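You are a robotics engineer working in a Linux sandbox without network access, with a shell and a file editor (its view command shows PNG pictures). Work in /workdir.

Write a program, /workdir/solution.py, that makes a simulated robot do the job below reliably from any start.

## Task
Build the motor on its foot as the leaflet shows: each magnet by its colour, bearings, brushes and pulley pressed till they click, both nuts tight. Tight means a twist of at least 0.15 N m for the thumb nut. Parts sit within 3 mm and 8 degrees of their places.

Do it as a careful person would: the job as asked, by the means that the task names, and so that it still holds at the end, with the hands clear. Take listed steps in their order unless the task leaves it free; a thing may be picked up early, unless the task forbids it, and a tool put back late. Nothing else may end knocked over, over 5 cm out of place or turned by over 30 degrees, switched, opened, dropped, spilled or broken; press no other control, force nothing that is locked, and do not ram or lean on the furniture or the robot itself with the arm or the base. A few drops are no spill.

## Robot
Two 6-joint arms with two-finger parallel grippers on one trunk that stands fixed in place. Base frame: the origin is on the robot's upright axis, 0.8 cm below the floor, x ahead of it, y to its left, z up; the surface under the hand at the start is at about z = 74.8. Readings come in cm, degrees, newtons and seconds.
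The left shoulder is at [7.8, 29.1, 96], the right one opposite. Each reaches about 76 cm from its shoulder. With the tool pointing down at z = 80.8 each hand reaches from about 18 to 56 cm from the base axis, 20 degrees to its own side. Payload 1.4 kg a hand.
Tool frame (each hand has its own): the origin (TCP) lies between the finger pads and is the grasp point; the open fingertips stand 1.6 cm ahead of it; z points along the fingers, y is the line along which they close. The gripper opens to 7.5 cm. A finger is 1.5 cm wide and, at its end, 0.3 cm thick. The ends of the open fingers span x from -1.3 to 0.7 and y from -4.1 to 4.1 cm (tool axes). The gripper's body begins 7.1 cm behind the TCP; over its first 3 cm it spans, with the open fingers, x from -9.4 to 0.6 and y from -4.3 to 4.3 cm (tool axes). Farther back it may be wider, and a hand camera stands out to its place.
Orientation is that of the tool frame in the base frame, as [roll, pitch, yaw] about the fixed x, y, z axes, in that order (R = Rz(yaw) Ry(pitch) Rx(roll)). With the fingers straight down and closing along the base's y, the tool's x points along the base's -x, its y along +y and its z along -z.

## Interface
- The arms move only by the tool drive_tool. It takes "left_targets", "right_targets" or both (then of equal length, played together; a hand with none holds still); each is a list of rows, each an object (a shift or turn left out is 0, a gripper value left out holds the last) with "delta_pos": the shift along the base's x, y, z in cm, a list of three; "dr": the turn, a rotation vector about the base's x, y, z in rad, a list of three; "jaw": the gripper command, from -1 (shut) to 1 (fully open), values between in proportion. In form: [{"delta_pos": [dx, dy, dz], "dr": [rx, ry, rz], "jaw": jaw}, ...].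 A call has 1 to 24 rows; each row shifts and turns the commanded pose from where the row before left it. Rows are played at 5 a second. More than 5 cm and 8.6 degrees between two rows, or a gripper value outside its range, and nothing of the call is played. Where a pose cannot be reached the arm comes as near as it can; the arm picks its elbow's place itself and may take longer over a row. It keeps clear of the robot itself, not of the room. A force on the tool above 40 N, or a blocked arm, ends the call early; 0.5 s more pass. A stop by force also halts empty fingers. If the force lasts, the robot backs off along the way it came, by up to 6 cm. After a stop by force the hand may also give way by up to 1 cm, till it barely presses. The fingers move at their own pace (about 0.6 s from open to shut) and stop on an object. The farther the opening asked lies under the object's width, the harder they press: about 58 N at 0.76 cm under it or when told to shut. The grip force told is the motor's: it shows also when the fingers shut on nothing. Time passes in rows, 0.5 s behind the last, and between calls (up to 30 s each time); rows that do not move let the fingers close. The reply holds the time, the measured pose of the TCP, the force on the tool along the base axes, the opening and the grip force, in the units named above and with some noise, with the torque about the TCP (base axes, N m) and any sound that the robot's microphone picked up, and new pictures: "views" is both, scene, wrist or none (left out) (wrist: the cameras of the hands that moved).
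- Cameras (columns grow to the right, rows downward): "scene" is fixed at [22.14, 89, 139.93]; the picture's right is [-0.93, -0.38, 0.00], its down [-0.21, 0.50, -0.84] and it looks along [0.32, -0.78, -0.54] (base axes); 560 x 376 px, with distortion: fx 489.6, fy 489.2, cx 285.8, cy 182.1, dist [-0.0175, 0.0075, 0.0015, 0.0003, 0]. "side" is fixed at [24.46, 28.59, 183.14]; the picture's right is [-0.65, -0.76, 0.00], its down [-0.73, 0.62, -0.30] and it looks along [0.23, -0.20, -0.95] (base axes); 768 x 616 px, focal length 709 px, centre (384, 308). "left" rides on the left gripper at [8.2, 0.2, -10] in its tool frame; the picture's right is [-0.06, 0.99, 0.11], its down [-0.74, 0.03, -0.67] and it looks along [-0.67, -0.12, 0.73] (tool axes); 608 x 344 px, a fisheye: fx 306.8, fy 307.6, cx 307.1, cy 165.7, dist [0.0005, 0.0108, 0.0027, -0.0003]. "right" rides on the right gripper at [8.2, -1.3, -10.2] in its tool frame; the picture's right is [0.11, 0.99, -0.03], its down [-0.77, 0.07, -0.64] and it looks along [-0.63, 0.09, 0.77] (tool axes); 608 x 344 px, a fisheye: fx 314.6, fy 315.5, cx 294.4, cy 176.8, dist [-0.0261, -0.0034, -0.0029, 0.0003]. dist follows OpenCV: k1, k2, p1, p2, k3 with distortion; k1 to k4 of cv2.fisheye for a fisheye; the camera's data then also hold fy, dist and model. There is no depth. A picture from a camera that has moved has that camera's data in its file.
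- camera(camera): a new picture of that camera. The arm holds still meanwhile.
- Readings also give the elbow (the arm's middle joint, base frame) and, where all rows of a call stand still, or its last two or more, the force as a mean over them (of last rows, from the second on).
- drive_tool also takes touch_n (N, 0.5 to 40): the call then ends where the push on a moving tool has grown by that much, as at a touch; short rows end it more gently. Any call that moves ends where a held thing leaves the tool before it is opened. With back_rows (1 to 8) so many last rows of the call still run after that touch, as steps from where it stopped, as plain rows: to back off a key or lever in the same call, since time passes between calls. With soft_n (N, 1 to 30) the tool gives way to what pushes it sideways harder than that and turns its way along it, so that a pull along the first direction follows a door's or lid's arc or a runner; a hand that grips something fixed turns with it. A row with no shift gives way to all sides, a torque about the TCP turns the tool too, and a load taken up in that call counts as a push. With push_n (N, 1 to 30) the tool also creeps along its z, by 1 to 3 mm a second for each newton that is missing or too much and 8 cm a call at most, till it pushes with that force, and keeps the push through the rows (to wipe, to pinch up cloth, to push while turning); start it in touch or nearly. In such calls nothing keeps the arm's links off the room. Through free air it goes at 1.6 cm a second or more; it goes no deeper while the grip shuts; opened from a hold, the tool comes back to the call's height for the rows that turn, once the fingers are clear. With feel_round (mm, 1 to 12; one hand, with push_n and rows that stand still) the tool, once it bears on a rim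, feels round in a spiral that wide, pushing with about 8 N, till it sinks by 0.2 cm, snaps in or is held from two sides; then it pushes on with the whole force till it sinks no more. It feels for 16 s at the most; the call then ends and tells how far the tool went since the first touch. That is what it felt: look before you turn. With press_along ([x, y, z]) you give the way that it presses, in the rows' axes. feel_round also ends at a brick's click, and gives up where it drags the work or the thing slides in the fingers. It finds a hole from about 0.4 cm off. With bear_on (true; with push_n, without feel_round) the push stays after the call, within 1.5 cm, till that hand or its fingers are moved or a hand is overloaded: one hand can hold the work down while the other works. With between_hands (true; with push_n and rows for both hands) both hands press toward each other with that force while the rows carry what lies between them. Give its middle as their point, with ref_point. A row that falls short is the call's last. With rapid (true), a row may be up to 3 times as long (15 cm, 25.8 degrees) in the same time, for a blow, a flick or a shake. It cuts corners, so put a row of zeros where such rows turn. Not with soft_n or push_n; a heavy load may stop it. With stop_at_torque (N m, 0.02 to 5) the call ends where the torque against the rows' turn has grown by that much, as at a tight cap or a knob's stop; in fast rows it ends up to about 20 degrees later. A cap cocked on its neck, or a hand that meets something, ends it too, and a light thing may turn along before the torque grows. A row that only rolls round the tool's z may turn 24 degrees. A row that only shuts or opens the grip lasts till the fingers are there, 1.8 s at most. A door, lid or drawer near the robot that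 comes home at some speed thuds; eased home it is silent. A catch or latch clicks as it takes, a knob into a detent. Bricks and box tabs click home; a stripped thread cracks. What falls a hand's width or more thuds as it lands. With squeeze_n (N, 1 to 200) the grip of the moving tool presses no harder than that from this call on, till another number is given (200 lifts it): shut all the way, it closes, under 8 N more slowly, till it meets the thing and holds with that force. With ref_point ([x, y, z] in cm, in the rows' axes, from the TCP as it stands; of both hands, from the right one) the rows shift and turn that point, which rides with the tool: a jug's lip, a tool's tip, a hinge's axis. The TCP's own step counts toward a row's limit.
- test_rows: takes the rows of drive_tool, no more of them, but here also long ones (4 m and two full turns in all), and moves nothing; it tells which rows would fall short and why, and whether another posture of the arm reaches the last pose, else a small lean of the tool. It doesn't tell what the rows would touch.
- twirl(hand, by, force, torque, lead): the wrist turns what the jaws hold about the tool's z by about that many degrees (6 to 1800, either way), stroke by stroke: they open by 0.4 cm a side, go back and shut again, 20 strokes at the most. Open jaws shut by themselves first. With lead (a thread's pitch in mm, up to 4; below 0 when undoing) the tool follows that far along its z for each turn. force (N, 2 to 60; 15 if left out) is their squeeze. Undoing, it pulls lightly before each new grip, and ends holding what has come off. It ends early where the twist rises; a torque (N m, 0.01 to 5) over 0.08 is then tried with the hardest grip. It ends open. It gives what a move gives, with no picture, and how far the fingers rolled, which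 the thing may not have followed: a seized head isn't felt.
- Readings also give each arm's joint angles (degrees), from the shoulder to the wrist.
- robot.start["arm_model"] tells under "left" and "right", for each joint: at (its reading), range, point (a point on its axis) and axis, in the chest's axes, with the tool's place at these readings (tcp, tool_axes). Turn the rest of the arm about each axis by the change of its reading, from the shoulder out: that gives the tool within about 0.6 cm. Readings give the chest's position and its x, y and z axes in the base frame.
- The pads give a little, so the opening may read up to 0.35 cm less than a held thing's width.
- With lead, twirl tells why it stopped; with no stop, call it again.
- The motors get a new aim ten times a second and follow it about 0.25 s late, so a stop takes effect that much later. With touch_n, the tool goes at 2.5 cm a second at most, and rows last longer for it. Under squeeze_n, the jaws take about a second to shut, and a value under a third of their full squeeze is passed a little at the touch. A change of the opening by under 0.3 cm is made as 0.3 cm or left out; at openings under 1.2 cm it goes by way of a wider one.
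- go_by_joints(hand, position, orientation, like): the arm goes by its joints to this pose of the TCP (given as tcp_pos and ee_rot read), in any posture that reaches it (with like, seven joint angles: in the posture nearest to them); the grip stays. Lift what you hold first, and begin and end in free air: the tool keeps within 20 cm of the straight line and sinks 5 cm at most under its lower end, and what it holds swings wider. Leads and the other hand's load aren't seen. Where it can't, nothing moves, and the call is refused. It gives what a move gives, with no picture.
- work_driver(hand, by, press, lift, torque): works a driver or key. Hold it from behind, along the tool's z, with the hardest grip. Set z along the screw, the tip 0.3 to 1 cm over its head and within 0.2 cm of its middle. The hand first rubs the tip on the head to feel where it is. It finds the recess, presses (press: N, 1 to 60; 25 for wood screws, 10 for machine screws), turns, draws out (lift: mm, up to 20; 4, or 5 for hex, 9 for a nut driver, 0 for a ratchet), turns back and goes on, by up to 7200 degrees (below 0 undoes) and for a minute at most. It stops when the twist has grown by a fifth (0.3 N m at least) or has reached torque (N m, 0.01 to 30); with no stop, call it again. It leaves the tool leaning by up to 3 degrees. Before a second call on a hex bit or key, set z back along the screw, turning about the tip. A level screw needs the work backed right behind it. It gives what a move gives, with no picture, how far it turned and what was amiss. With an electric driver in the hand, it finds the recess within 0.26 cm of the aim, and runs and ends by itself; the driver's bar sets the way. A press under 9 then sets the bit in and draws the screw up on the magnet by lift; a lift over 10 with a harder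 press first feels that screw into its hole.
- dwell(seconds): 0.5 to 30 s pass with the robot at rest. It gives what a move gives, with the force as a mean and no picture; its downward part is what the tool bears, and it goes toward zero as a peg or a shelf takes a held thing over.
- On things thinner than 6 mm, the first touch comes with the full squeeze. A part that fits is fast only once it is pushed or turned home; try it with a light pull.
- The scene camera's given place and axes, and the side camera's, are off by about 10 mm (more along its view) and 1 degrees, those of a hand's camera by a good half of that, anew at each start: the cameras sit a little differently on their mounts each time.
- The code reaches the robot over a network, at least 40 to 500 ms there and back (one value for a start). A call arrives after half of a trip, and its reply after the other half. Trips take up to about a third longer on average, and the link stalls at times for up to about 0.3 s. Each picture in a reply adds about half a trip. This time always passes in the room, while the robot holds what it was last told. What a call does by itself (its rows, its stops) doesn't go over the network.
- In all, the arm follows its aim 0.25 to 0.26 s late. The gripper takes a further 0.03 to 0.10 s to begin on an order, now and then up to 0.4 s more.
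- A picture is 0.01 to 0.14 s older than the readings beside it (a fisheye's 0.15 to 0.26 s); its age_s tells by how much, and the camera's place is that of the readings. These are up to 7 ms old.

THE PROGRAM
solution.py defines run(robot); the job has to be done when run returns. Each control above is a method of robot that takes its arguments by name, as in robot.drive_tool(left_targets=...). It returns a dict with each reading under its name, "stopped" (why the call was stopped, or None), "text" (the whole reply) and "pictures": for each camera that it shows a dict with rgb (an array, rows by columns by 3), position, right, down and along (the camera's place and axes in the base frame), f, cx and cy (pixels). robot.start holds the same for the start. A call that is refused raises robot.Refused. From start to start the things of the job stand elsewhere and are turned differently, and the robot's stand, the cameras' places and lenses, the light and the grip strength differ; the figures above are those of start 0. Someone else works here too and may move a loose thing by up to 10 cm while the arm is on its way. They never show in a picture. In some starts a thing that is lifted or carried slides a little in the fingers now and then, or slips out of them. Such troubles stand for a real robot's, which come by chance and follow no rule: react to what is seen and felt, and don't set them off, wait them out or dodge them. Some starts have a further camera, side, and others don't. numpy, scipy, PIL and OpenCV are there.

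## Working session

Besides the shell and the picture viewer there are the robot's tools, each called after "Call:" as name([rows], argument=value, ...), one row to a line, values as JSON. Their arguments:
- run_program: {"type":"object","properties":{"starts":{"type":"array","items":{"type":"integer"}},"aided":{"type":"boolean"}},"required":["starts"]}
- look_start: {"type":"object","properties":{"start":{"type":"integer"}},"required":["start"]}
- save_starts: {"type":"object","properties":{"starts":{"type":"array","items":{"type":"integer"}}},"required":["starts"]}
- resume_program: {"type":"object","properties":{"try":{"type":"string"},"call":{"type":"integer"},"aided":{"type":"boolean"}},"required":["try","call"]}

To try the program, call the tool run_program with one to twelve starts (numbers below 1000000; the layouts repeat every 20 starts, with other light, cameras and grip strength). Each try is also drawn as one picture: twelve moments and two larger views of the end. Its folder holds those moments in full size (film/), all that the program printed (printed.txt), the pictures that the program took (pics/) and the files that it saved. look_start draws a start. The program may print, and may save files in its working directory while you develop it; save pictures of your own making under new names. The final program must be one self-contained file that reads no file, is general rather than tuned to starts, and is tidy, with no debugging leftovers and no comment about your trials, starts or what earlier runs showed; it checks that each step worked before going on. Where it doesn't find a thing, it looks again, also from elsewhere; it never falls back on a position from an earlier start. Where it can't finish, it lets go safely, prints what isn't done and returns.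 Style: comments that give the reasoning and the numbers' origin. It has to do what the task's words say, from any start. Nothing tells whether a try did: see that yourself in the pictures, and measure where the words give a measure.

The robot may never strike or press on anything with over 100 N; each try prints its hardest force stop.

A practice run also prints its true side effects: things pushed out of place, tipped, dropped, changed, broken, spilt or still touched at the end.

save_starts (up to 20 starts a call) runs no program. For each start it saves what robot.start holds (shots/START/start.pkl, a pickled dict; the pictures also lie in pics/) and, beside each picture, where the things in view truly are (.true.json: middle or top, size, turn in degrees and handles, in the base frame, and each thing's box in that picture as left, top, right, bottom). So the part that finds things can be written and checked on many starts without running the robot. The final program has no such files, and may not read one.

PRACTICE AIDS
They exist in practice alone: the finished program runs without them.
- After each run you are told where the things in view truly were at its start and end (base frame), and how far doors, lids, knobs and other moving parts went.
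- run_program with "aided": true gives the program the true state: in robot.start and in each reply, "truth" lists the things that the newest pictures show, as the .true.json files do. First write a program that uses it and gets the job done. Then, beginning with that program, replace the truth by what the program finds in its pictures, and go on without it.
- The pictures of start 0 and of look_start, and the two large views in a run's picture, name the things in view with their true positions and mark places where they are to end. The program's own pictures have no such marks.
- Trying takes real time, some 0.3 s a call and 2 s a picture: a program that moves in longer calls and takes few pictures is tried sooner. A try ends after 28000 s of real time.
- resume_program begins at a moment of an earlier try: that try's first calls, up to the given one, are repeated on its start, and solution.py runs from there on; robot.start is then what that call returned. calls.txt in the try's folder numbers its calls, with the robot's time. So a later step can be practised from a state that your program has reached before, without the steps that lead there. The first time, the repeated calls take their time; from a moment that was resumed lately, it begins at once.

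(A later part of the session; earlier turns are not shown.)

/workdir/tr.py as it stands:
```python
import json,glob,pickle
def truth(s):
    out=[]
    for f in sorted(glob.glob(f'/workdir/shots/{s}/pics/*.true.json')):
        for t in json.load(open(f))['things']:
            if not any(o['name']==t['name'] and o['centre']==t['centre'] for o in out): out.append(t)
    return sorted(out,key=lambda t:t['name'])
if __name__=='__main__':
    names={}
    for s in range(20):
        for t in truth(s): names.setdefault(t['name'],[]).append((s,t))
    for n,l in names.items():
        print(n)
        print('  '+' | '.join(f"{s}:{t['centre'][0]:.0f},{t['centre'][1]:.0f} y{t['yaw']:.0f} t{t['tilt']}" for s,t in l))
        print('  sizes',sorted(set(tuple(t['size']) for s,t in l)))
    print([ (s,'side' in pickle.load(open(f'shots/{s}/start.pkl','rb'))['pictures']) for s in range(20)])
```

View /tmp/a0.png

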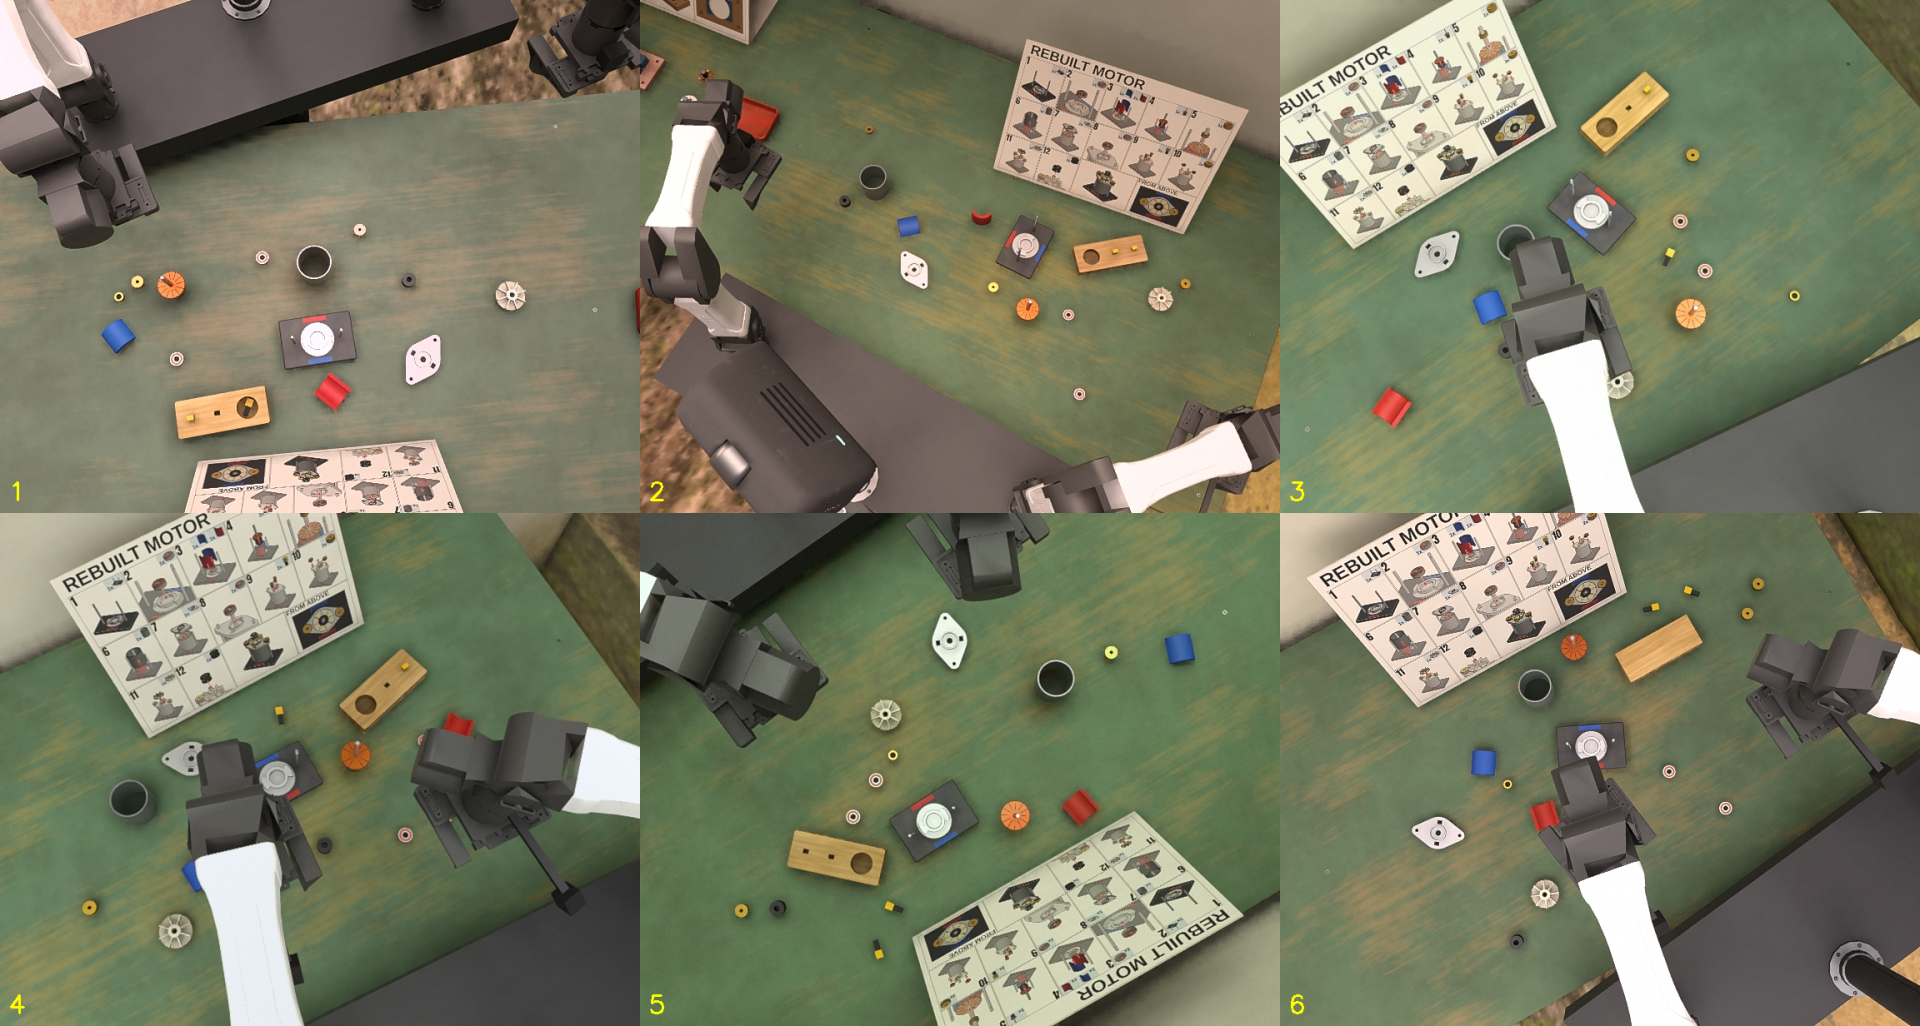

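```bash
cd /workdir; cat > cam.py <<'E'
import numpy as np, cv2
def project(c,P):
    P=np.asarray(P,float)-np.asarray(c['position'])
    x=P@np.asarray(c['right']);y=P@np.asarray(c['down']);z=P@np.asarray(c['along'])
    m=c.get('model');d=c.get('dist')
    if m=='fisheye':
        r=np.hypot(x,y)+1e-12;t=np.arctan2(r,z);td=t*(1+d[0]*t**2+d[1]*t**4+d[2]*t**6+d[3]*t**8)
        u=x/r*td;v=y/r*td
    else:
        u=x/z;v=y/z
        if d is not None:
            r2=u*u+v*v;k=1+d[0]*r2+d[1]*r2*r2+d[4]*r2**3
            u,v=u*k+2*d[2]*u*v+d[3]*(r2+2*u*u),v*k+d[2]*(r2+2*v*v)+2*d[3]*u*v
    return np.stack([c['cx']+c['f']*u,c['cy']+c.get('fy',c['f'])*v],-1)
def top(c,z,x0=20,x1=90,y0=-60,y1=80,ppc=4.5):
    xs=np.arange(x1,x0,-1/ppc);ys=np.arange(y1,y0,-1/ppc)
    X,Y=np.meshgrid(xs,ys,indexing='ij')
    uv=project(c,np.stack([X,Y,np.full_like(X,z)],-1)).astype(np.float32)
    return cv2.remap(c['rgb'][:,:,::-1],uv[...,0],uv[...,1],cv2.INTER_LINEAR)
E
python3 -c "
import cv2,numpy as np,pickle
from cam import *
ims=[]
for s in range(7,20):
    d=pickle.load(open(f'shots/{s}/start.pkl','rb'))
    im=top(d['pictures']['side'],74.8)
    cv2.putText(im,str(s),(10,300),0,1,(0,255,255),2)
    ims.append(im)
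ims+= [ims[0]*0]*2
cv2.imwrite('/tmp/a.png',np.vstack([np.hstack(ims[i:i+3]) for i in range(0,15,3)]))
"
```

```text
(no output)
```

View /tmp/a.png

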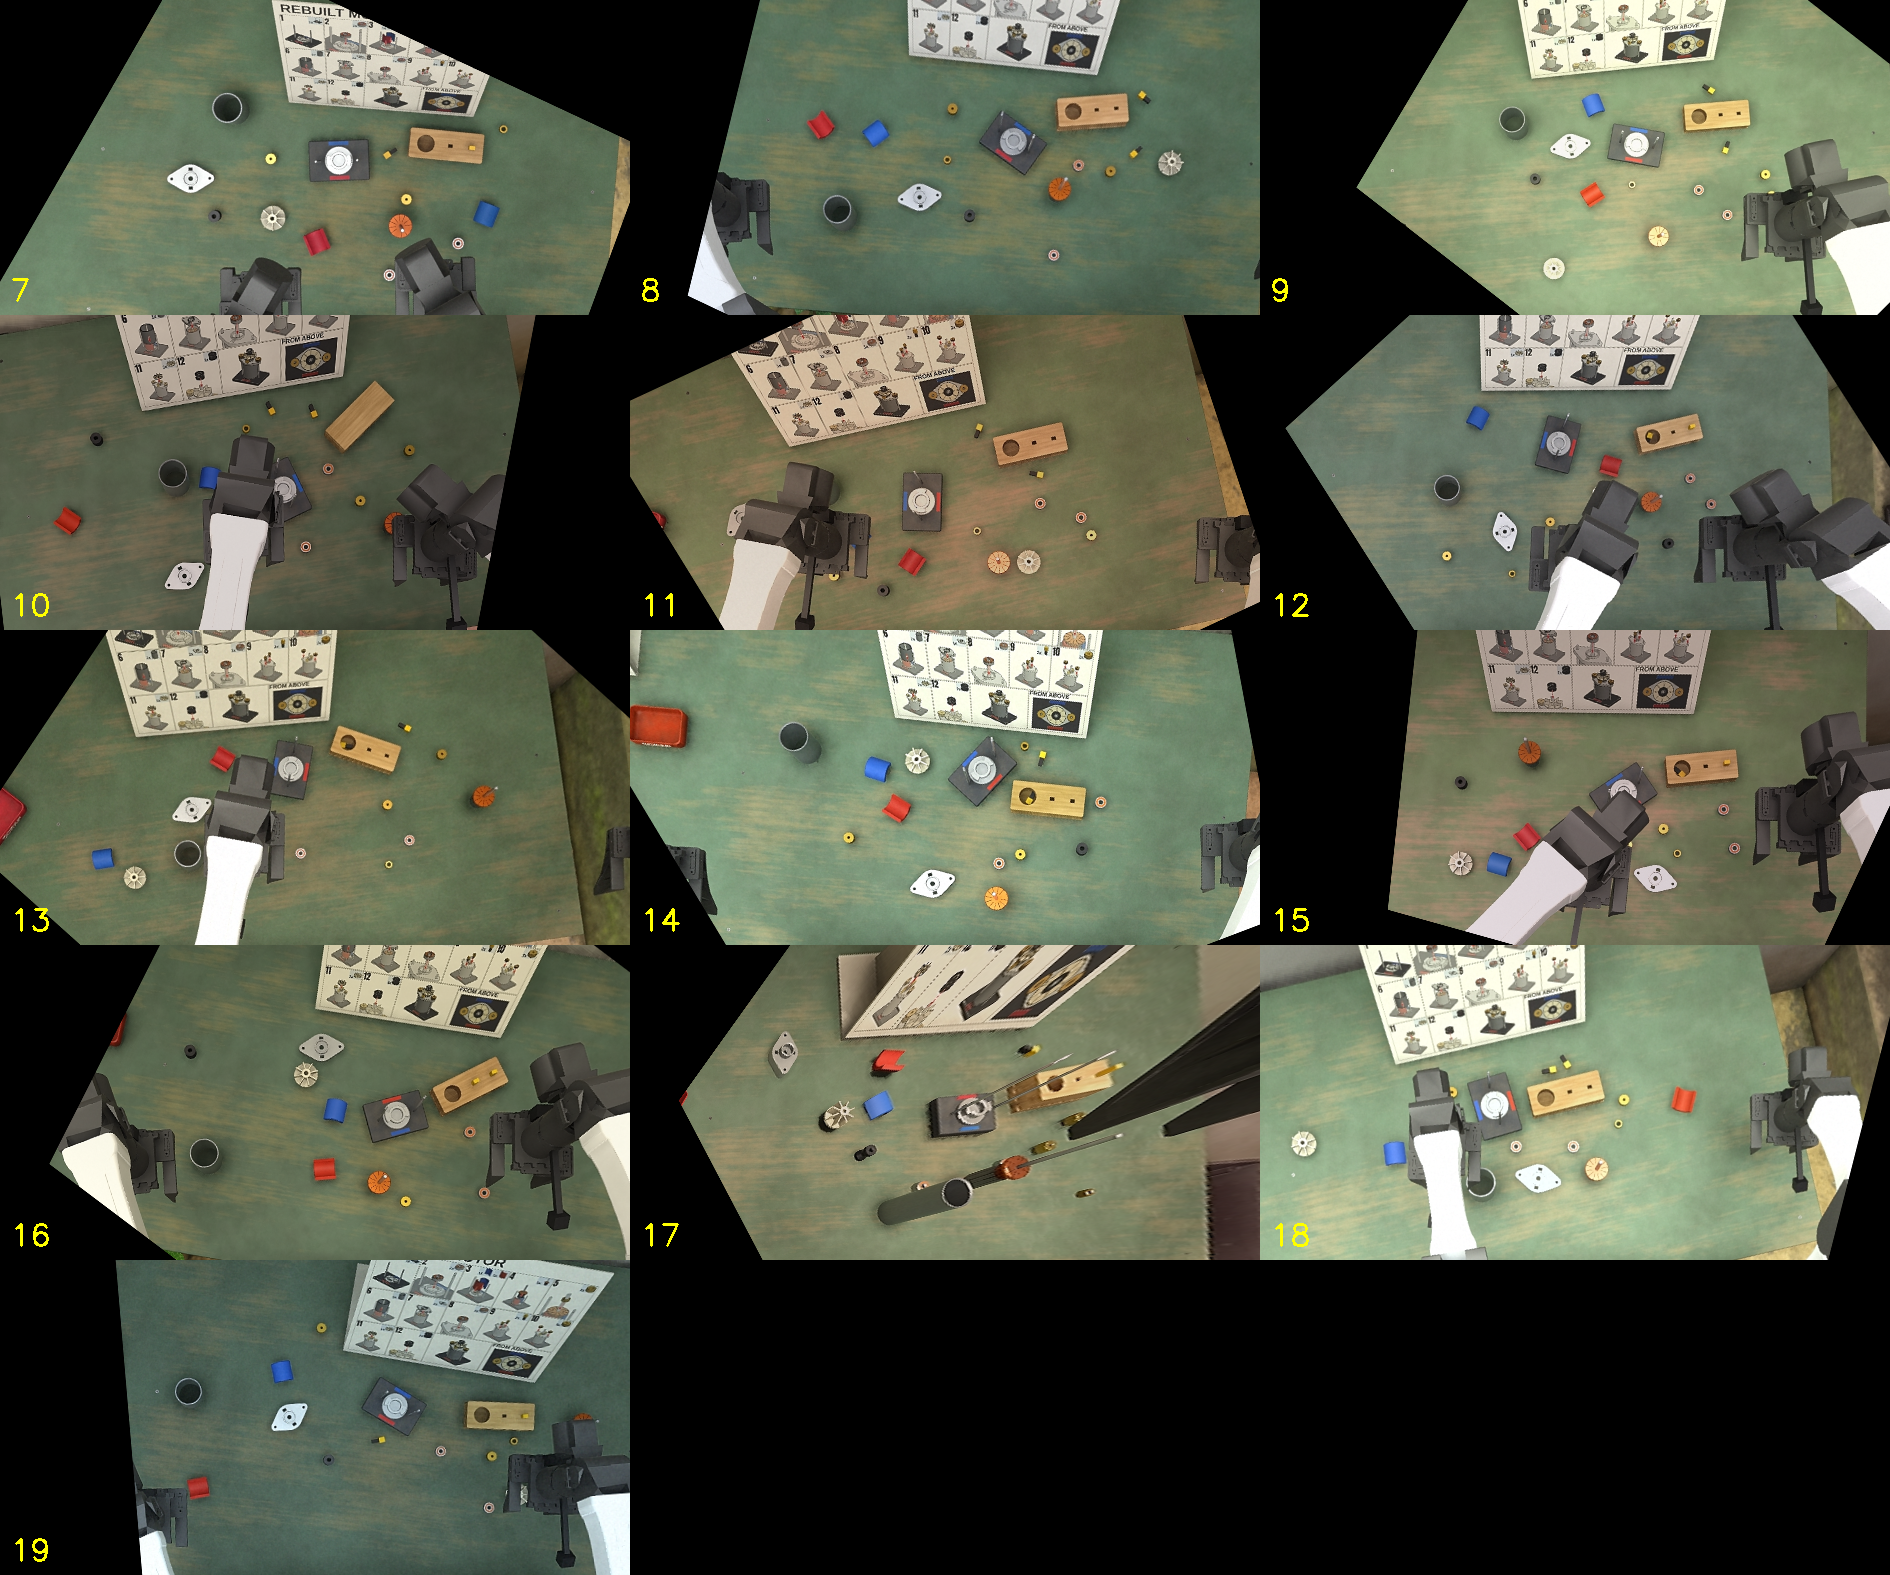

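```bash
mkdir -p /workdir/src /workdir/exp; cd /workdir; cat > src/a_geom.py <<'E'
import math

import cv2
import numpy as np
from scipy.spatial.transform import Rotation

UP = np.array([0.0, 0.0, 1.0])


def unit(v):
    v = np.asarray(v, float)
    return v / (np.linalg.norm(v, axis=-1, keepdims=True) + 1e-12)


def rot(vector):
    return cv2.Rodrigues(np.asarray(vector, float))[0]


def rotvec(matrix):
    return Rotation.from_matrix(matrix).as_rotvec()


def pose(turn=None, place=(0, 0, 0)):
    T = np.eye(4)
    if turn is not None:
        T[:3, :3] = turn
    T[:3, 3] = place
    return T


def inverse(T):
    return pose(T[:3, :3].T, -T[:3, :3].T @ T[:3, 3])


def apply(T, points):
    return np.asarray(points, float) @ T[:3, :3].T + T[:3, 3]


def about(axis, degrees):
    return rot(unit(axis) * math.radians(degrees))


def wrap(degrees):
    return (degrees + 180.0) % 360.0 - 180.0


def signed_angle(a, b, axis):
    a = a - axis * (a @ axis)
    b = b - axis * (b @ axis)
    return math.degrees(math.atan2(np.cross(a, b) @ axis, a @ b))


class Kinematics:
    JOINTS = (0, 1, 3, 4, 5, 6)

    def __init__(self, start, side):
        m = start["arm_model"][side]
        chest = pose(np.array(start["chest axes"]).T, start["chest position"])
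        j = list(self.JOINTS)
        self.q0 = np.array(m["at"])[j]
        self.range = np.array(m["range"])[j]
        self.points = apply(chest, np.array(m["point"])[j])
        self.axes = unit(np.array(m["axis"])[j] @ chest[:3, :3].T)
        u, _, vt = np.linalg.svd(np.array(m["tool_axes"]).T)
        self.tool0 = chest @ pose(u @ vt, m["tcp"])

    def links(self, q):
        T, out = np.eye(4), []
        for p, a, d in zip(self.points, self.axes, np.radians(q - self.q0)):
            R = rot(a * d)
            T = T @ pose(R, p - R @ p)
            out.append(T)
        return out

    def forward(self, q):
        return self.links(q)[-1] @ self.tool0
E
python3 - <<'E'
import pickle,sys
sys.path.insert(0,'src')
from a_geom import *
np.set_printoptions(precision=3,suppress=True)
for s in (0,1,18):
  d=pickle.load(open(f'shots/{s}/start.pkl','rb'))
  for side in('left','right'):
    k=Kinematics(d,side)
    q=np.array([0,0,90,90,90,0.])
    L=k.links(q)
    print(s,side,d['chest position'],[ (apply(T,p).round(2).tolist(),(T[:3,:3]@a).round(2).tolist()) for T,p,a in zip(L,k.points,k.axes)],k.forward(q)[:3].round(3).tolist())
    print(k.tool0[:3,3]-d[side+'_tcp_pos'],np.degrees(rotvec(k.tool0[:3,:3].T@Rotation.from_euler('xyz',d[side+'_ee_rot'],degrees=True).as_matrix())))
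from tr import truth
print([ (s,[t['foot_top_z'][0] for t in truth(s) if t['name']=='motor foot'][0],[t['size'][0] for t in truth(s) if t['name'] in('motor foot','end shield')]) for s in range(20)])
print([ (s,t['foot_top_z'],t['tilt']) for s in (1,2,12,13,14,15) for t in truth(s) if 'brush' in t['name']])
E
```

```text
0 left [0.0, -0.02, 95.99] [([6.0, 29.98, 91.9], [0.0, 0.0, -1.0]), ([7.99, 29.98, 95.99], [-0.0, 1.0, 0.0]), ([8.0, 29.98, 122.39], [-0.0, 1.0, -0.0]), ([32.5, 29.98, 128.39], [-0.0, 1.0, -0.0]), ([36.45, 29.99, 120.99], [1.0, 0.0, 0.0]), ([32.5, 29.98, 117.46], [0.0, -0.0, 1.0])] [[-1.0, -0.0, -0.0, 28.101], [-0.0, 1.0, -0.0, 29.987], [0.0, -0.0, -1.0, 104.361]]
[ 0.009 -0.007  0.   ] [ 0.025 -0.033  0.046]
0 right [0.0, -0.02, 95.99] [([6.0, -30.02, 91.9], [0.0, 0.0, 1.0]), ([8.0, -30.02, 95.99], [-0.0, 1.0, 0.0]), ([8.0, -30.02, 122.39], [-0.0, 1.0, 0.0]), ([32.5, -30.01, 128.39], [-0.0, 1.0, 0.0]), ([36.46, -30.02, 120.99], [-1.0, -0.0, -0.0]), ([32.51, -30.01, 117.46], [-0.0, -0.0, -1.0])] [[-1.0, -0.0, 0.0, 28.106], [-0.0, 1.0, 0.0, -30.024], [-0.0, 0.0, -1.0, 104.362]]
[-0.019 -0.027  0.   ] [ 0.025 -0.011  0.048]
1 left [0.02, 0.0, 95.99] [([6.02, 30.0, 91.9], [0.0, 0.0, -1.0]), ([8.02, 30.0, 95.99], [-0.0, 1.0, -0.0]), ([8.02, 30.0, 122.39], [-0.0, 1.0, -0.0]), ([32.52, 30.0, 128.39], [-0.0, 1.0, -0.0]), ([36.47, 30.0, 120.99], [1.0, 0.0, -0.0]), ([32.51, 30.0, 117.46], [0.0, -0.0, 1.0])] [[-1.0, 0.0, -0.0, 28.12], [0.0, 1.0, 0.0, 30.0], [0.0, 0.0, -1.0, 104.357]]
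[ 0.036  0.003 -0.01 ] [ 0.036 -0.001  0.006]
1 right [0.02, 0.0, 95.99] [([6.02, -30.0, 91.9], [0.0, 0.0, 1.0]), ([8.02, -30.0, 95.99], [-0.0, 1.0, -0.0]), ([8.02, -29.99, 122.39], [-0.0, 1.0, -0.0]), ([32.53, -29.99, 128.4], [-0.0, 1.0, -0.0]), ([36.47, -29.99, 121.0], [-1.0, -0.0, -0.0]), ([32.52, -30.0, 117.47], [0.0, 0.0, -1.0])] [[-1.0, -0.0, 0.0, 28.128], [-0.0, 1.0, 0.0, -29.997], [-0.0, 0.0, -1.0, 104.362]]
[ 0.043 -0.007 -0.02 ] [-0.005 -0.003  0.034]
18 left [-0.01, 0.01, 96.01] [([5.99, 30.01, 91.92], [0.0, 0.0, -1.0]), ([7.99, 30.0, 96.01], [-0.0, 1.0, -0.0]), ([7.99, 30.01, 122.41], [-0.0, 1.0, -0.0]), ([32.49, 30.01, 128.41], [-0.0, 1.0, -0.0]), ([36.44, 30.01, 121.01], [1.0, 0.0, 0.0]), ([32.49, 30.01, 117.48], [-0.0, -0.0, 1.0])] [[-1.0, -0.0, 0.0, 28.096], [-0.0, 1.0, -0.0, 30.011], [-0.0, -0.0, -1.0, 104.385]]
[-0.02  0.    0.01] [ 0.047  0.02  -0.   ]
18 right [-0.01, 0.01, 96.01] [([5.99, -29.99, 91.92], [0.0, 0.0, 1.0]), ([7.99, -29.99, 96.01], [0.0, 1.0, 0.0]), ([7.99, -29.98, 122.41], [0.0, 1.0, -0.0]), ([32.49, -29.98, 128.4], [0.0, 1.0, -0.0]), ([36.44, -29.99, 121.01], [-1.0, 0.0, -0.0]), ([32.5, -30.0, 117.47], [0.0, -0.0, -1.0])] [[-1.0, 0.0, 0.0, 28.101], [0.0, 1.0, -0.0, -29.997], [-0.0, -0.0, -1.0, 104.379]]
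[0.   0.03 0.  ] [ 0.045 -0.029  0.031]
[(0, 74.8, [9.5, 12.2]), (1, 73.3, [9.6, 12.5]), (2, 74.7, [9.7, 12.5]), (3, 73.3, [9.6, 12.4]), (4, 74.2, [9.9, 12.8]), (5, 73.7, [9.0, 11.6]), (6, 73.1, [9.8, 12.6]), (7, 74.8, [10.1, 13.1]), (8, 74.7, [9.7, 12.6]), (9, 74.9, [9.0, 11.6]), (10, 73.9, [9.8, 12.7]), (11, 73.3, [10.0, 13.0]), (12, 73.6, [8.9, 11.5]), (13, 74.8, [9.3, 12.0]), (14, 74.5, [10.2, 13.2]), (15, 73.9, [9.9, 12.7]), (16, 74.0, [10.1, 13.0]), (17, 73.2, [9.6, 12.4]), (18, 74.3, [10.3, 13.2]), (19, 73.5, [9.5, 12.3])]
[(1, [73.9, 74.7], 90), (1, [74.0, 77.0], 0), (2, [75.5, 78.5], 0), (2, [75.5, 78.5], 0), (12, [74.2, 75.0], 90), (12, [74.3, 77.1], 0), (13, [75.4, 76.2], 90), (13, [74.8, 75.6], 90), (14, [74.5, 75.4], 90), (14, [75.2, 76.0], 90), (15, [74.5, 75.3], 90), (15, [74.7, 77.7], 0)]
```

```bash
cd /workdir; python3 - <<'E'
s=open('src/a_geom.py').read()
s=s.replace('''        self.tool0 = chest @ pose(u @ vt, m["tcp"])
''','''        self.tool0 = chest @ pose(u @ vt, m["tcp"])
        square = np.array([0.0, 0.0, 90.0, 90.0, 90.0, 0.0])
        links = self.links(square)
        self.points = np.array([apply(T, p) for T, p in zip(links, self.points)])
        self.axes = np.array([T[:3, :3] @ a for T, a in zip(links, self.axes)]).round()
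        self.tool0, self.q0 = links[-1] @ self.tool0, square
        self.base = self.points[0]
        self.shoulder = self.points[1] - [self.base[0], self.base[1], 0]
        self.upper = np.linalg.norm(self.points[2] - self.points[1])
        fore = self.points[3] - self.points[2]
        self.fore, self.crank = np.linalg.norm(fore), math.atan2(fore[2], fore[0])
        self.wrist0 = np.array([*self.points[5][:2], self.points[4][2]])
        self.neck = self.points[3][2] - self.wrist0[2]
        self.wrist = apply(inverse(self.tool0), self.wrist0)
        self.mirror = self.axes[0][2]
''')
s+='''
    def solve(self, T):
        """Joint angles for one or many tool poses, and how many degrees they stay clear of every limit."""
        T = np.asarray(T)
        R = T[..., :3, :3]
        w = T[..., :3, 3] + R @ self.wrist - [self.base[0], self.base[1], 0]
        az = np.arctan2(w[..., 1], w[..., 0])
        out = np.stack([np.cos(az), np.sin(az), 0 * az], -1)
        side = np.cross(UP, out)
        z = R[..., 2]
        pitch = np.arctan2((z * out).sum(-1), -z[..., 2])
        swing = np.arcsin(np.clip((z * side).sum(-1), -1, 1))
        ahead = out * np.cos(pitch)[..., None] + UP * np.sin(pitch)[..., None]
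        roll = np.arctan2((np.cross(-ahead, R[..., 0]) * z).sum(-1), (-ahead * R[..., 0]).sum(-1))
        r = np.hypot(w[..., 0], w[..., 1]) - self.neck * np.sin(pitch) - self.shoulder[0]
        h = w[..., 2] + self.neck * np.cos(pitch) - self.shoulder[2]
        d = np.hypot(r, h)
        c = (self.upper ** 2 + self.fore ** 2 - d * d) / (2 * self.upper * self.fore)
        elbow = np.arccos(np.clip(c, -1, 1)) - self.crank
        lift = np.arctan2(r, h) - np.arccos(np.clip((self.upper ** 2 + d * d - self.fore ** 2) / (2 * self.upper * d), -1, 1))
        q = np.degrees(np.stack([self.mirror * az, lift, elbow, elbow - lift - pitch,
                                 math.pi / 2 - self.mirror * swing, self.mirror * roll], -1))
        margin = np.minimum(q - self.range[:, 0], self.range[:, 1] - q).min(-1)
        return q, np.minimum(margin, 5 * (self.upper + self.fore - d))
'''
open('src/a_geom.py','w').write(s)
E
python3 - <<'E'
import pickle,sys
sys.path.insert(0,'/workdir/src')
from a_geom import *
np.set_printoptions(precision=2,suppress=True)
d=pickle.load(open(f'/workdir/shots/0/start.pkl','rb'))
for side in('left','right'):
    k=Kinematics(d,side)
    for q in ([20,40,80,30,60,50],[-30,70,120,-10,130,-100]):
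        print(k.solve(k.forward(np.array(q,float))))
E
cat > exp/base.py <<'E'

import pickle, time
class Log:
    def __init__(s, robot):
        s.r = robot; s.log = [("start", {}, robot.start)]; s.start = robot.start; s.Refused = robot.Refused; s.last = robot.start
    def __getattr__(s, n):
        f = getattr(s.r, n)
        def g(**k):
            t = time.time()
            o = f(**k); o["wall"] = time.time() - t
            s.log.append((n, k, o))
            if "left_tcp_pos" in o: s.last = o
            return o
        return g
    def save(s):
        pickle.dump(s.log, open("log.pkl", "wb"))
def reading(o, side):
    return pose(Rotation.from_euler("xyz", o[side + "_ee_rot"], degrees=True).as_matrix(), o[side + "_tcp_pos"])
DOWN = np.diag([-1.0, 1.0, -1.0])
class A:
    def __init__(s, r, side):
        s.r = r; s.side = side; s.cmd = reading(r.start, side); s.k = Kinematics(r.start, side) if "arm_model" in r.start else None
    def now(s): return reading(s.r.last, s.side)
    def go(s, T, jaw=None, step=3.0, still=0, **k):
        d = T[:3, 3] - s.cmd[:3, 3]; w = rotvec(T[:3, :3] @ s.cmd[:3, :3].T)
        n = max(1, int(np.ceil(max(np.linalg.norm(d) / step, np.linalg.norm(w) / 0.12))))
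        rows = [{"delta_pos": (d / n).tolist(), "dr": (w / n).tolist()} for i in range(n)] + [{} for i in range(still)]
        if jaw is not None: rows[0]["jaw"] = jaw
        while rows:
            o = s.r.drive_tool(**{s.side + "_targets": rows[:24]}, **k); rows = rows[24:]
        s.cmd = T.copy(); N = s.now()
        print(s.side[0], "t%.1f w%.1f" % (o["clock"], o["wall"]), T[:3, 3].round(2), "err", (N[:3, 3] - T[:3, 3]).round(2), np.degrees(rotvec(N[:3, :3] @ T[:3, :3].T)).round(1), "F", o[s.side + "_contact_force"],
              "dq", (s.k.solve(N)[0] - s.k.solve(T)[0]).round(2), o["stopped"])
        return o
np.set_printoptions(suppress=True, precision=3, linewidth=200)
def run(robot):
    r = Log(robot)
    try: main(r)
    finally: r.save()
E
cat > exp/e1.py <<'E'
def main(r):
    L = A(r, "left"); R = A(r, "right")
    T = pose(DOWN, [42, 20, 90])
    o = L.go(T); print(o["text"]); print([k for k in o])
    o = L.go(T, still=3); print(o["text"])
    for ax, n, d in ((0, 6, .1), (0, 8, -.1), (1, 6, .1), (1, 8, -.1), (2, 6, -.1), (2, 8, .1)):
        for i in range(n):
            T = T.copy(); T[ax, 3] += d; L.go(T)
    o = r.camera(camera="left"); print(o["text"], o["wall"], list(o))
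    print(o.get("truth"))
    o = r.test_rows(left_targets=[{"delta_pos": [30, 0, 0]}]); print(o["text"])
E
cat src/a_geom.py exp/base.py exp/e1.py > solution.py
```

```text
(array([ 20.,  40., 100.,  30.,  60.,  50.]), np.float64(41.920835828981744))
(array([ -30.01,   70.01,   60.  ,  -10.02,  130.  , -100.  ]), np.float64(17.997901874361858))
(array([ 20.01,  40.  , 100.02,  30.01,  60.  ,  50.  ]), np.float64(41.87963071964813))
(array([-29.99,  70.01,  60.02,  -9.98, 130.  , -99.99]), np.float64(18.00579530516883))
```

Call:
run_program(starts=[0], aided=true)

```text
start 0: the program ran to its end; ended at 45 s after 46 calls; force stops 0; side effects: none; picture: runs/002_start0/film.png
truly, at the start (base frame, cm): motor foot middle [56.0, 5.6, 79.5], turned -121.0 degrees; copper armature middle [43.8, -2.1, 80.2], turned 1.0 degrees; brass spacer middle [51.8, -12.3, 75.2], turned -32.0 degrees; steel motor can middle [57.6, 37.4, 77.9], turned -99.0 degrees; end shield middle [34.4, 6.6, 75.5], turned -11.0 degrees; cooling fan middle [68.2, 47.6, 75.8], turned 114.0 degrees; ball bearing middle [47.2, -9.5, 75.2], turned -47.0 degrees; red magnet middle [37.0, 17.5, 77.0], turned -90.0 degrees; blue magnet middle [66.6, 17.4, 75.6], turned 10.0 degrees; ball bearing middle [47.1, -19.1, 75.2], turned -102.0 degrees; yellow carbon brush middle [67.9, -7.0, 75.2], turned 21.0 degrees; yellow carbon brush middle [59.2, -24.3, 75.2], turned 62.0 degrees; thumb nut middle [52.2, -20.5, 75.5], turned -167.0 degrees; thumb nut middle [41.8, -18.5, 75.5], turned 65.0 degrees; black pulley middle [30.8, 21.4, 75.5], turned -92.0 degrees; parts block middle [59.7, -11.5, 76.0], turned -87.0 degrees
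truly, at the end (base frame, cm): motor foot middle [56.0, 5.6, 79.5], turned -121.0 degrees; copper armature middle [43.8, -2.1, 80.2], turned 1.0 degrees; brass spacer middle [51.8, -12.3, 75.2], turned -32.0 degrees; steel motor can middle [57.6, 37.4, 77.9], turned -99.0 degrees; end shield middle [34.4, 6.6, 75.5], turned -11.0 degrees; cooling fan middle [68.2, 47.6, 75.8], turned 114.0 degrees; ball bearing middle [47.2, -9.5, 75.2], turned -47.0 degrees; red magnet middle [37.0, 17.5, 77.0], turned -90.0 degrees; blue magnet middle [66.6, 17.4, 75.6], turned 10.0 degrees; ball bearing middle [47.1, -19.1, 75.2], turned -102.0 degrees; yellow carbon brush middle [67.9, -7.0, 75.2], turned 21.0 degrees; yellow carbon brush middle [59.2, -24.3, 75.2], turned 62.0 degrees; thumb nut middle [52.2, -20.5, 75.5], turned -167.0 degrees; thumb nut middle [41.8, -18.5, 75.5], turned 65.0 degrees; black pulley middle [30.8, 21.4, 75.5], turned -92.0 degrees; parts block middle [59.7, -11.5, 76.0], turned -87.0 degrees
 -0.52] [-0.4  0.7  0. ] F [-2.2, 0.4, -1.3] dq [-0.15  0.41 -0.67 -0.5  -0.56 -0.15] None
taken 0.7744290828704834 ['stopped', 'text', 'taken', 'truth', 'pictures', 'wall']
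[{'name': 'motor foot', 'centre': [56.0, 5.6, 79.5], 'size': [12.2, 8.3, 9.4], 'yaw': -121.0, 'tilt': 0, 'foot_top_z': [74.8, 84.2]}, {'name': 'copper armature', 'centre': [43.8, -2.1, 80.2], 'size': [4.6, 4.6, 10.8], 'yaw': 1.0, 'tilt': 0, 'foot_top_z': [74.8, 85.6]}, {'name': 'brass spacer', 'centre': [51.8, -12.3, 75.2], 'size': [1.6, 1.6, 0.8], 'yaw': -32.0, 'tilt': 0, 'foot_top_z': [74.8, 75.6]}, {'name': 'steel motor can', 'centre': [57.6, 37.4, 77.9], 'size': [5.7, 5.7, 6.1], 'yaw': -99.0, 'tilt': 0, 'foot_top_z': [74.8, 80.9]}, {'name': 'end shield', 'centre': [34.4, 6.6, 75.5], 'size': [9.5, 5.7, 1.3], 'yaw': -11.0, 'tilt': 0, 'foot_top_z': [74.8, 76.1]}, {'name': 'cooling fan', 'centre': [68.2, 47.6, 75.8], 'size': [4.9, 4.9, 2.0], 'yaw': 114.0, 'tilt': 0, 'foot_top_z': [74.8, 76.8]}, {'name': 'ball bearing', 'centre': [47.2, -9.5, 75.2], 'size': [2.4, 2.4, 0.8], 'yaw': -47.0, 'tilt': 0, 'foot_top_z': [74.8, 75.6]}, {'name': 'red magnet', 'centre': [37.0, 17.5, 77.0], 'size': [4.3, 1.5, 4.3], 'yaw': -90.0, 'tilt': 0, 'foot_top_z': [74.8, 79.2]}, {'name': 'blue magnet', 'centre': [66.6, 17.4, 75.6], 'size': [4.3, 1.5, 4.3], 'yaw': 10.0, 'tilt': 90, 'foot_top_z': [74.8, 76.3]}, {'name': 'ball bearing', 'centre': [47.1, -19.1, 75.2], 'size': [2.4, 2.4, 0.8], 'yaw': -102.0, 'tilt': 0, 'foot_top_z': [74.8, 75.6]}, {'name': 'yellow carbon brush', 'centre': [67.9, -7.0, 75.2], 'size': [1.2, 0.8, 2.9], 'yaw': 21.0, 'tilt': 90, 'foot_top_z': [74.8, 75.6]}, {'name': 'yellow carbon brush', 'centre': [59.2, -24.3, 75.2], 'size': [1.2, 0.8, 2.9], 'yaw': 62.0, 'tilt': 90, 'foot_top_z': [74.8, 75.6]}, {'name': 'thumb nut', 'centre': [52.2, -20.5, 75.5], 'size': [2.2, 2.2, 1.3], 'yaw': -167.0, 'tilt': 0, 'foot_top_z': [74.8, 76.1]}, {'name': 'thumb nut', 'centre': [41.8, -18.5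, 75.5], 'size': [2.2, 2.2, 1.3], 'yaw': 65.0, 'tilt': 0, 'foot_top_z': [74.8, 76.1]}, {'name': 'black pulley', 'centre': [30.8, 21.4, 75.5], 'size': [2.4, 2.4, 1.4], 'yaw': -92.0, 'tilt': 0, 'foot_top_z': [74.8, 76.2]}, {'name': 'parts block', 'centre': [59.7, -11.5, 76.0], 'size': [14.8, 5.9, 2.4], 'yaw': -87.0, 'tilt': 0, 'foot_top_z': [74.8, 77.2]}]
left hand would fall short: row 1 (row 1: joint 4 at its end (1 is at the shoulder); short by 21.5 cm and 0.0 degrees; no clear posture reaches the last pose from here)
```

```bash
cd /workdir; sed -i 's/self.mirror \* az, lift, elbow, elbow - lift - pitch/self.mirror * az, lift, math.pi - elbow, elbow - lift - pitch/' src/a_geom.py; ls runs/*; cut -c1-200 runs/002_start0/printed.txt | head -90; head -5 runs/002_start0/calls.txt
```

```text
calls.txt
film
film.png
log.pkl
pics
printed.txt
solution.py
l t1.9 w0.7 [42. 20. 90.] err [-0.8  -0.43  0.31] [-0.3  1.   0.8] F [-7.6, 1.5, -1.2] dq [ 0.55 -0.83 -0.78  0.93 -0.55  1.34] None
clock: 1.9
left_tcp_pos: [41.2, 19.57, 90.31]
left_ee_rot: [-179.7, -1.0, -179.2]
left_contact_force: [-7.6, 1.5, -1.2]
left_wrist_torque: [-0.05, 0.14, 0.07]
left_grip_width: 7.5
left_grip_force: 0.0
left_joint angles: [14.4, 33.0, 0.0, 79.6, 68.2, 89.4, 15.2]
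left_elbow: [21.89, 25.91, 118.08]
right_tcp_pos: [30.01, -14.09, 99.52]
right_ee_rot: [179.2, -0.5, -179.2]
right_contact_force: [0.3, -0.5, -1.3]
right_wrist_torque: [-0.01, 0.02, 0.01]
right_grip_width: 7.5
right_grip_force: 0.1
right_joint angles: [28.9, 11.9, 0.0, 88.0, 80.2, 89.1, 28.1]
right_elbow: [12.49, -26.41, 121.8]
left joints allow a turn about the tool's z of: [140.0, -100.0]
chest position: [0.0, -0.02, 95.99]
chest axes: [[1.0, 0.0, 0.0], [0.0, 1.0, 0.0], [0.0, 0.0, 1.0]]
['stopped', 'text', 'clock', 'left_tcp_pos', 'left_ee_rot', 'left_contact_force', 'left_wrist_torque', 'left_grip_width', 'left_grip_force', 'left_joint angles', 'left_elbow', 'right_tcp_pos', 'right_
l t3.5 w0.5 [42. 20. 90.] err [-0.71 -0.4   0.35] [-0.4  0.8  0.4] F [-8.4, 1.2, -1.9] dq [ 0.5  -0.85 -0.69  0.83 -0.59  0.9 ] None
clock: 3.5
left_tcp_pos: [41.29, 19.6, 90.35]
left_ee_rot: [-179.6, -0.8, -179.6]
left_contact_force: [-8.4, 1.2, -1.9]
left_mean force: [-8.59, 1.18, -1.44]
left_wrist_torque: [-0.11, 0.08, 0.07]
left_grip_width: 7.5
left_grip_force: 0.1
left_joint angles: [14.4, 33.0, 0.0, 79.5, 68.2, 89.4, 14.8]
left_elbow: [21.89, 25.91, 118.08]
right_tcp_pos: [30.01, -14.09, 99.52]
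right_ee_rot: [179.2, -0.5, -179.2]
right_contact_force: [0.7, 0.2, 0.0]
right_mean force: [-0.01, 0.0, -0.39]
right_wrist_torque: [0.0, 0.0, 0.0]
right_grip_width: 7.5
right_grip_force: 0.1
right_joint angles: [28.9, 11.9, 0.0, 88.0, 80.2, 89.1, 28.1]
right_elbow: [12.49, -26.41, 121.8]
left joints allow a turn about the tool's z of: [140.0, -100.0]
chest position: [0.0, -0.02, 95.99]
chest axes: [[1.0, 0.0, 0.0], [0.0, 1.0, 0.0], [0.0, 0.0, 1.0]]
l t4.5 w0.3 [42.1 20.  90. ] err [-0.65 -0.44  0.45] [-0.5  0.5  0.4] F [-8.8, 1.8, -1.3] dq [ 0.52 -1.05 -0.72  0.69 -0.61  0.92] None
l t5.4 w0.3 [42.2 20.  90. ] err [-0.7  -0.45  0.49] [-0.5  0.4  0.4] F [-9.0, 1.5, -0.8] dq [ 0.56 -1.27 -0.96  0.57 -0.59  0.96] None
l t6.4 w0.5 [42.3 20.  90. ] err [-0.65 -0.41  0.54] [-0.6  0.2  0.3] F [-9.4, 0.6, -2.4] dq [ 0.48 -1.41 -1.05  0.41 -0.63  0.78] None
l t7.3 w0.3 [42.4 20.  90. ] err [-0.66 -0.41  0.49] [-0.5  0.2  0.2] F [-10.6, 2.1, -1.3] dq [ 0.53 -1.39 -1.13  0.33 -0.53  0.73] None
l t8.3 w0.3 [42.5 20.  90. ] err [-0.46 -0.42  0.49] [-0.6 -0.   0.2] F [-9.1, 1.0, -1.1] dq [ 0.46 -1.15 -0.72  0.29 -0.58  0.66] None
l t9.3 w0.3 [42.6 20.  90. ] err [-0.46 -0.42  0.47] [-0.6 -0.1  0.2] F [-9.5, 1.0, -1.1] dq [ 0.47 -1.25 -0.9   0.1  -0.56  0.67] None
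l t10.2 w0.3 [42.5 20.  90. ] err [-0.35 -0.42  0.48] [-0.6 -0.1  0.2] F [-6.2, 0.1, -0.6] dq [ 0.43 -0.99 -0.47  0.28 -0.56  0.63] None
l t11.2 w0.3 [42.4 20.  90. ] err [-0.25 -0.42  0.48] [-0.6 -0.1  0.2] F [-6.4, 0.0, -0.5] dq [ 0.4  -0.76 -0.09  0.42 -0.56  0.6 ] None
l t12.2 w0.5 [42.3 20.  90. ] err [-0.14 -0.43  0.48] [-0.6 -0.1  0.2] F [-4.8, 0.4, -0.7] dq [ 0.38 -0.5   0.33  0.58 -0.56  0.58] None
l t13.1 w0.3 [42.2 20.  90. ] err [-0.04 -0.43  0.48] [-0.6 -0.1  0.2] F [-5.2, 0.2, -0.2] dq [ 0.34 -0.26  0.7   0.71 -0.56  0.54] None
l t14.0 w0.3 [42.1 20.  90. ] err [ 0.06 -0.44  0.49] [-0.7 -0.2  0.2] F [4.3, -3.0, 2.3] dq [ 0.29 -0.16  0.91  0.7  -0.63  0.5 ] None
l t15.0 w0.3 [42. 20. 90.] err [ 0.13 -0.43  0.47] [-0.6 -0.1  0.2] F [3.1, -3.0, 2.0] dq [ 0.29  0.13  1.3   0.92 -0.56  0.49] None
l t16.0 w0.3 [41.9 20.  90. ] err [-0.04 -0.37  0.27] [-0.5  0.4  0.2] F [5.0, -1.8, 2.5] dq [ 0.25  0.29  1.01  0.98 -0.58  0.45] None
l t17.0 w0.3 [41.8 20.  90. ] err [-0.11 -0.33  0.1 ] [-0.4  0.7  0.2] F [6.2, -1.7, 1.4] dq [ 0.23  0.48  0.87  0.96 -0.56  0.43] None
l t17.9 w0.5 [41.8 20.1 90. ] err [-0.24 -0.39 -0.08] [-0.4  0.9  0.2] F [6.3, -2.7, 1.5] dq [ 0.34  0.49  0.42  0.71 -0.61  0.54] None
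l t18.9 w0.3 [41.8 20.2 90. ] err [-0.19 -0.49 -0.09] [-0.4  0.8  0.2] F [5.3, -3.0, 1.8] dq [ 0.47  0.56  0.53  0.65 -0.59  0.67] None
l t19.8 w0.3 [41.8 20.3 90. ] err [-0.15 -0.49 -0.08] [-0.4  0.8  0.2] F [5.3, -2.3, 1.2] dq [ 0.45  0.65  0.69  0.72 -0.58  0.65] None
l t20.8 w0.3 [41.8 20.4 90. ] err [-0.19 -0.56 -0.13] [-0.4  0.9  0.2] F [6.5, -2.9, 0.9] dq [ 0.55  0.71  0.66  0.73 -0.61  0.75] None
l t21.8 w0.3 [41.8 20.5 90. ] err [-0.25 -0.46 -0.21] [-0.3  1.1  0.3] F [6.6, -2.9, 1.2] dq [ 0.45  0.76  0.52  0.75 -0.56  0.74] None
l t22.7 w0.3 [41.8 20.6 90. ] err [-0.24 -0.56 -0.22] [-0.3  1.1  0.2] F [6.1, -2.4, 1.2] dq [ 0.59  0.85  0.63  0.78 -0.56  0.79] None
l t23.7 w0.5 [41.8 20.5 90. ] err [-0.24 -0.46 -0.22] [-0.3  1.1  0.2] F [5.3, -2.4, 1.5] dq [ 0.45  0.79  0.55  0.75 -0.56  0.65] None
l t24.6 w0.3 [41.8 20.4 90. ] err [-0.25 -0.37 -0.22] [-0.3  1.1  0.2] F [3.1, -0.8, 0.0] dq [ 0.34  0.72  0.44  0.71 -0.56  0.53] None
l t25.6 w0.3 [41.8 20.3 90. ] err [-0.25 -0.27 -0.22] [-0.3  1.1  0.2] F [2.7, -1.7, 0.4] dq [ 0.2   0.67  0.35  0.68 -0.56  0.4 ] None
l t26.6 w0.4 [41.8 20.2 90. ] err [-0.26 -0.2  -0.22] [-0.3  1.1  0.2] F [-0.2, 0.0, 0.2] dq [ 0.11  0.61  0.25  0.64 -0.56  0.31] None
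l t27.6 w0.3 [41.8 20.1 90. ] err [-0.27 -0.11 -0.21] [-0.3  1.1  0.2] F [-0.9, -0.9, -1.3] dq [-0.01  0.53  0.15  0.62 -0.56  0.19] None
l t28.6 w0.3 [41.8 20.  90. ] err [-0.29 -0.07 -0.22] [-0.3  1.1  0.1] F [-1.9, 1.0, -0.5] dq [-0.04  0.47  0.04  0.56 -0.56  0.05] None
l t29.5 w0.6 [41.8 19.9 90. ] err [-0.32 -0.03 -0.2 ] [-0.3  1.1  0. ] F [-0.9, 0.4, 0.1] dq [-0.08  0.38 -0.07  0.55 -0.56 -0.08] None
l t30.5 w0.3 [41.8 19.8 90. ] err [-0.32  0.05 -0.2 ] [-0.3  1.1  0. ] F [0.0, 0.9, -1.2] dq [-0.18  0.33 -0.14  0.52 -0.56 -0.19] None
l t31.4 w0.3 [41.8 19.8 89.9] err [-0.32  0.06 -0.1 ] [-0.3  1.1  0. ] F [-1.9, -0.2, -0.8] dq [-0.2   0.29  0.02  0.73 -0.56 -0.2 ] None
l t32.4 w0.3 [41.8 19.8 89.8] err [-0.31  0.05 -0.01] [-0.3  1.1  0. ] F [1.4, 1.1, -0.9] dq [-0.19  0.28  0.22  0.93 -0.56 -0.19] None
l t33.3 w0.3 [41.8 19.8 89.7] err [-0.3   0.04  0.09] [-0.3  1.1  0. ] F [0.5, 0.1, 0.1] dq [-0.18  0.27  0.43  1.16 -0.56 -0.18] None
l t34.3 w0.3 [41.8 19.8 89.6] err [-0.22 -0.01  0.16] [-0.4  0.9  0. ] F [2.2, 1.1, 0.9] dq [-0.16  0.23  0.57  1.11 -0.61 -0.16] None
l t35.2 w0.5 [41.8 19.8 89.5] err [-0.1  -0.03  0.22] [-0.5  0.6  0. ] F [4.3, 0.1, 1.0] dq [-0.18  0.17  0.67  0.96 -0.63 -0.18] None
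l t36.2 w0.3 [41.8 19.8 89.4] err [-0.07 -0.03  0.23] [-0.5  0.5  0. ] F [5.0, -0.2, 2.4] dq [-0.18  0.13  0.65  0.88 -0.61 -0.18] None
l t37.1 w0.4 [41.8 19.8 89.5] err [-0.07 -0.02  0.12] [-0.5  0.5  0. ] F [2.3, 0.1, 0.9] dq [-0.19  0.18  0.46  0.65 -0.61 -0.19] None
l t38.1 w0.3 [41.8 19.8 89.6] err [-0.07 -0.01  0.03] [-0.5  0.6  0. ] F [2.0, -0.3, 0.2] dq [-0.22  0.31  0.44  0.6  -0.63 -0.22] None
l t39.0 w0.4 [41.8 19.8 89.7] err [-0.08 -0.01 -0.07] [-0.5  0.6  0. ] F [2.2, 0.6, 0.4] dq [-0.21  0.32  0.24  0.38 -0.63 -0.21] None
l t40.0 w0.3 [41.8 19.8 89.8] err [-0.09 -0.01 -0.16] [-0.5  0.6  0. ] F [0.4, 0.5, -0.4] dq [-0.21  0.34  0.05  0.18 -0.63 -0.21] None
l t41.0 w0.5 [41.8 19.8 89.9] err [-0.12 -0.01 -0.26] [-0.4  0.7  0. ] F [-2.1, 0.5, -1.2] dq [-0.17  0.43 -0.05  0.11 -0.56 -0.17] None
l t41.9 w0.3 [41.8 19.8 90. ] err [-0.15 -0.01 -0.33] [-0.4  0.7  0. ] F [-2.5, 1.9, -1.2] dq [-0.16  0.39 -0.27 -0.08 -0.56 -0.16] None
l t42.9 w0.3 [41.8 19.8 90.1] err [-0.16 -0.02 -0.42] [-0.4  0.7  0. ] F [-1.7, 0.3, -1.9] dq [-0.14  0.4  -0.46 -0.28 -0.56 -0.14] None
l t43.8 w0.3 [41.8 19.8 90.2] err [-0.17 -0.01 -0.52] [-0.4  0.7  0. ] F [-2.2, 0.4, -1.3] dq [-0.15  0.41 -0.67 -0.5  -0.56 -0.15] None
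taken 0.7744290828704834 ['stopped', 'text', 'taken', 'truth', 'pictures', 'wall']
[{'name': 'motor foot', 'centre': [56.0, 5.6, 79.5], 'size': [12.2, 8.3, 9.4], 'yaw': -121.0, 'tilt': 0, 'foot_top_z': [74.8, 84.2]}, {'name': 'copper armature', 'centre': [43.8, -2.1, 80.2], 'size': 
left hand would fall short: row 1 (row 1: joint 4 at its end (1 is at the shoulder); short by 21.5 cm and 0.0 degrees; no clear posture reaches the last pose from here)
1 1.9 s drive_tool
2 3.5 s drive_tool
3 4.5 s drive_tool
4 5.4 s drive_tool
5 6.4 s drive_tool
```

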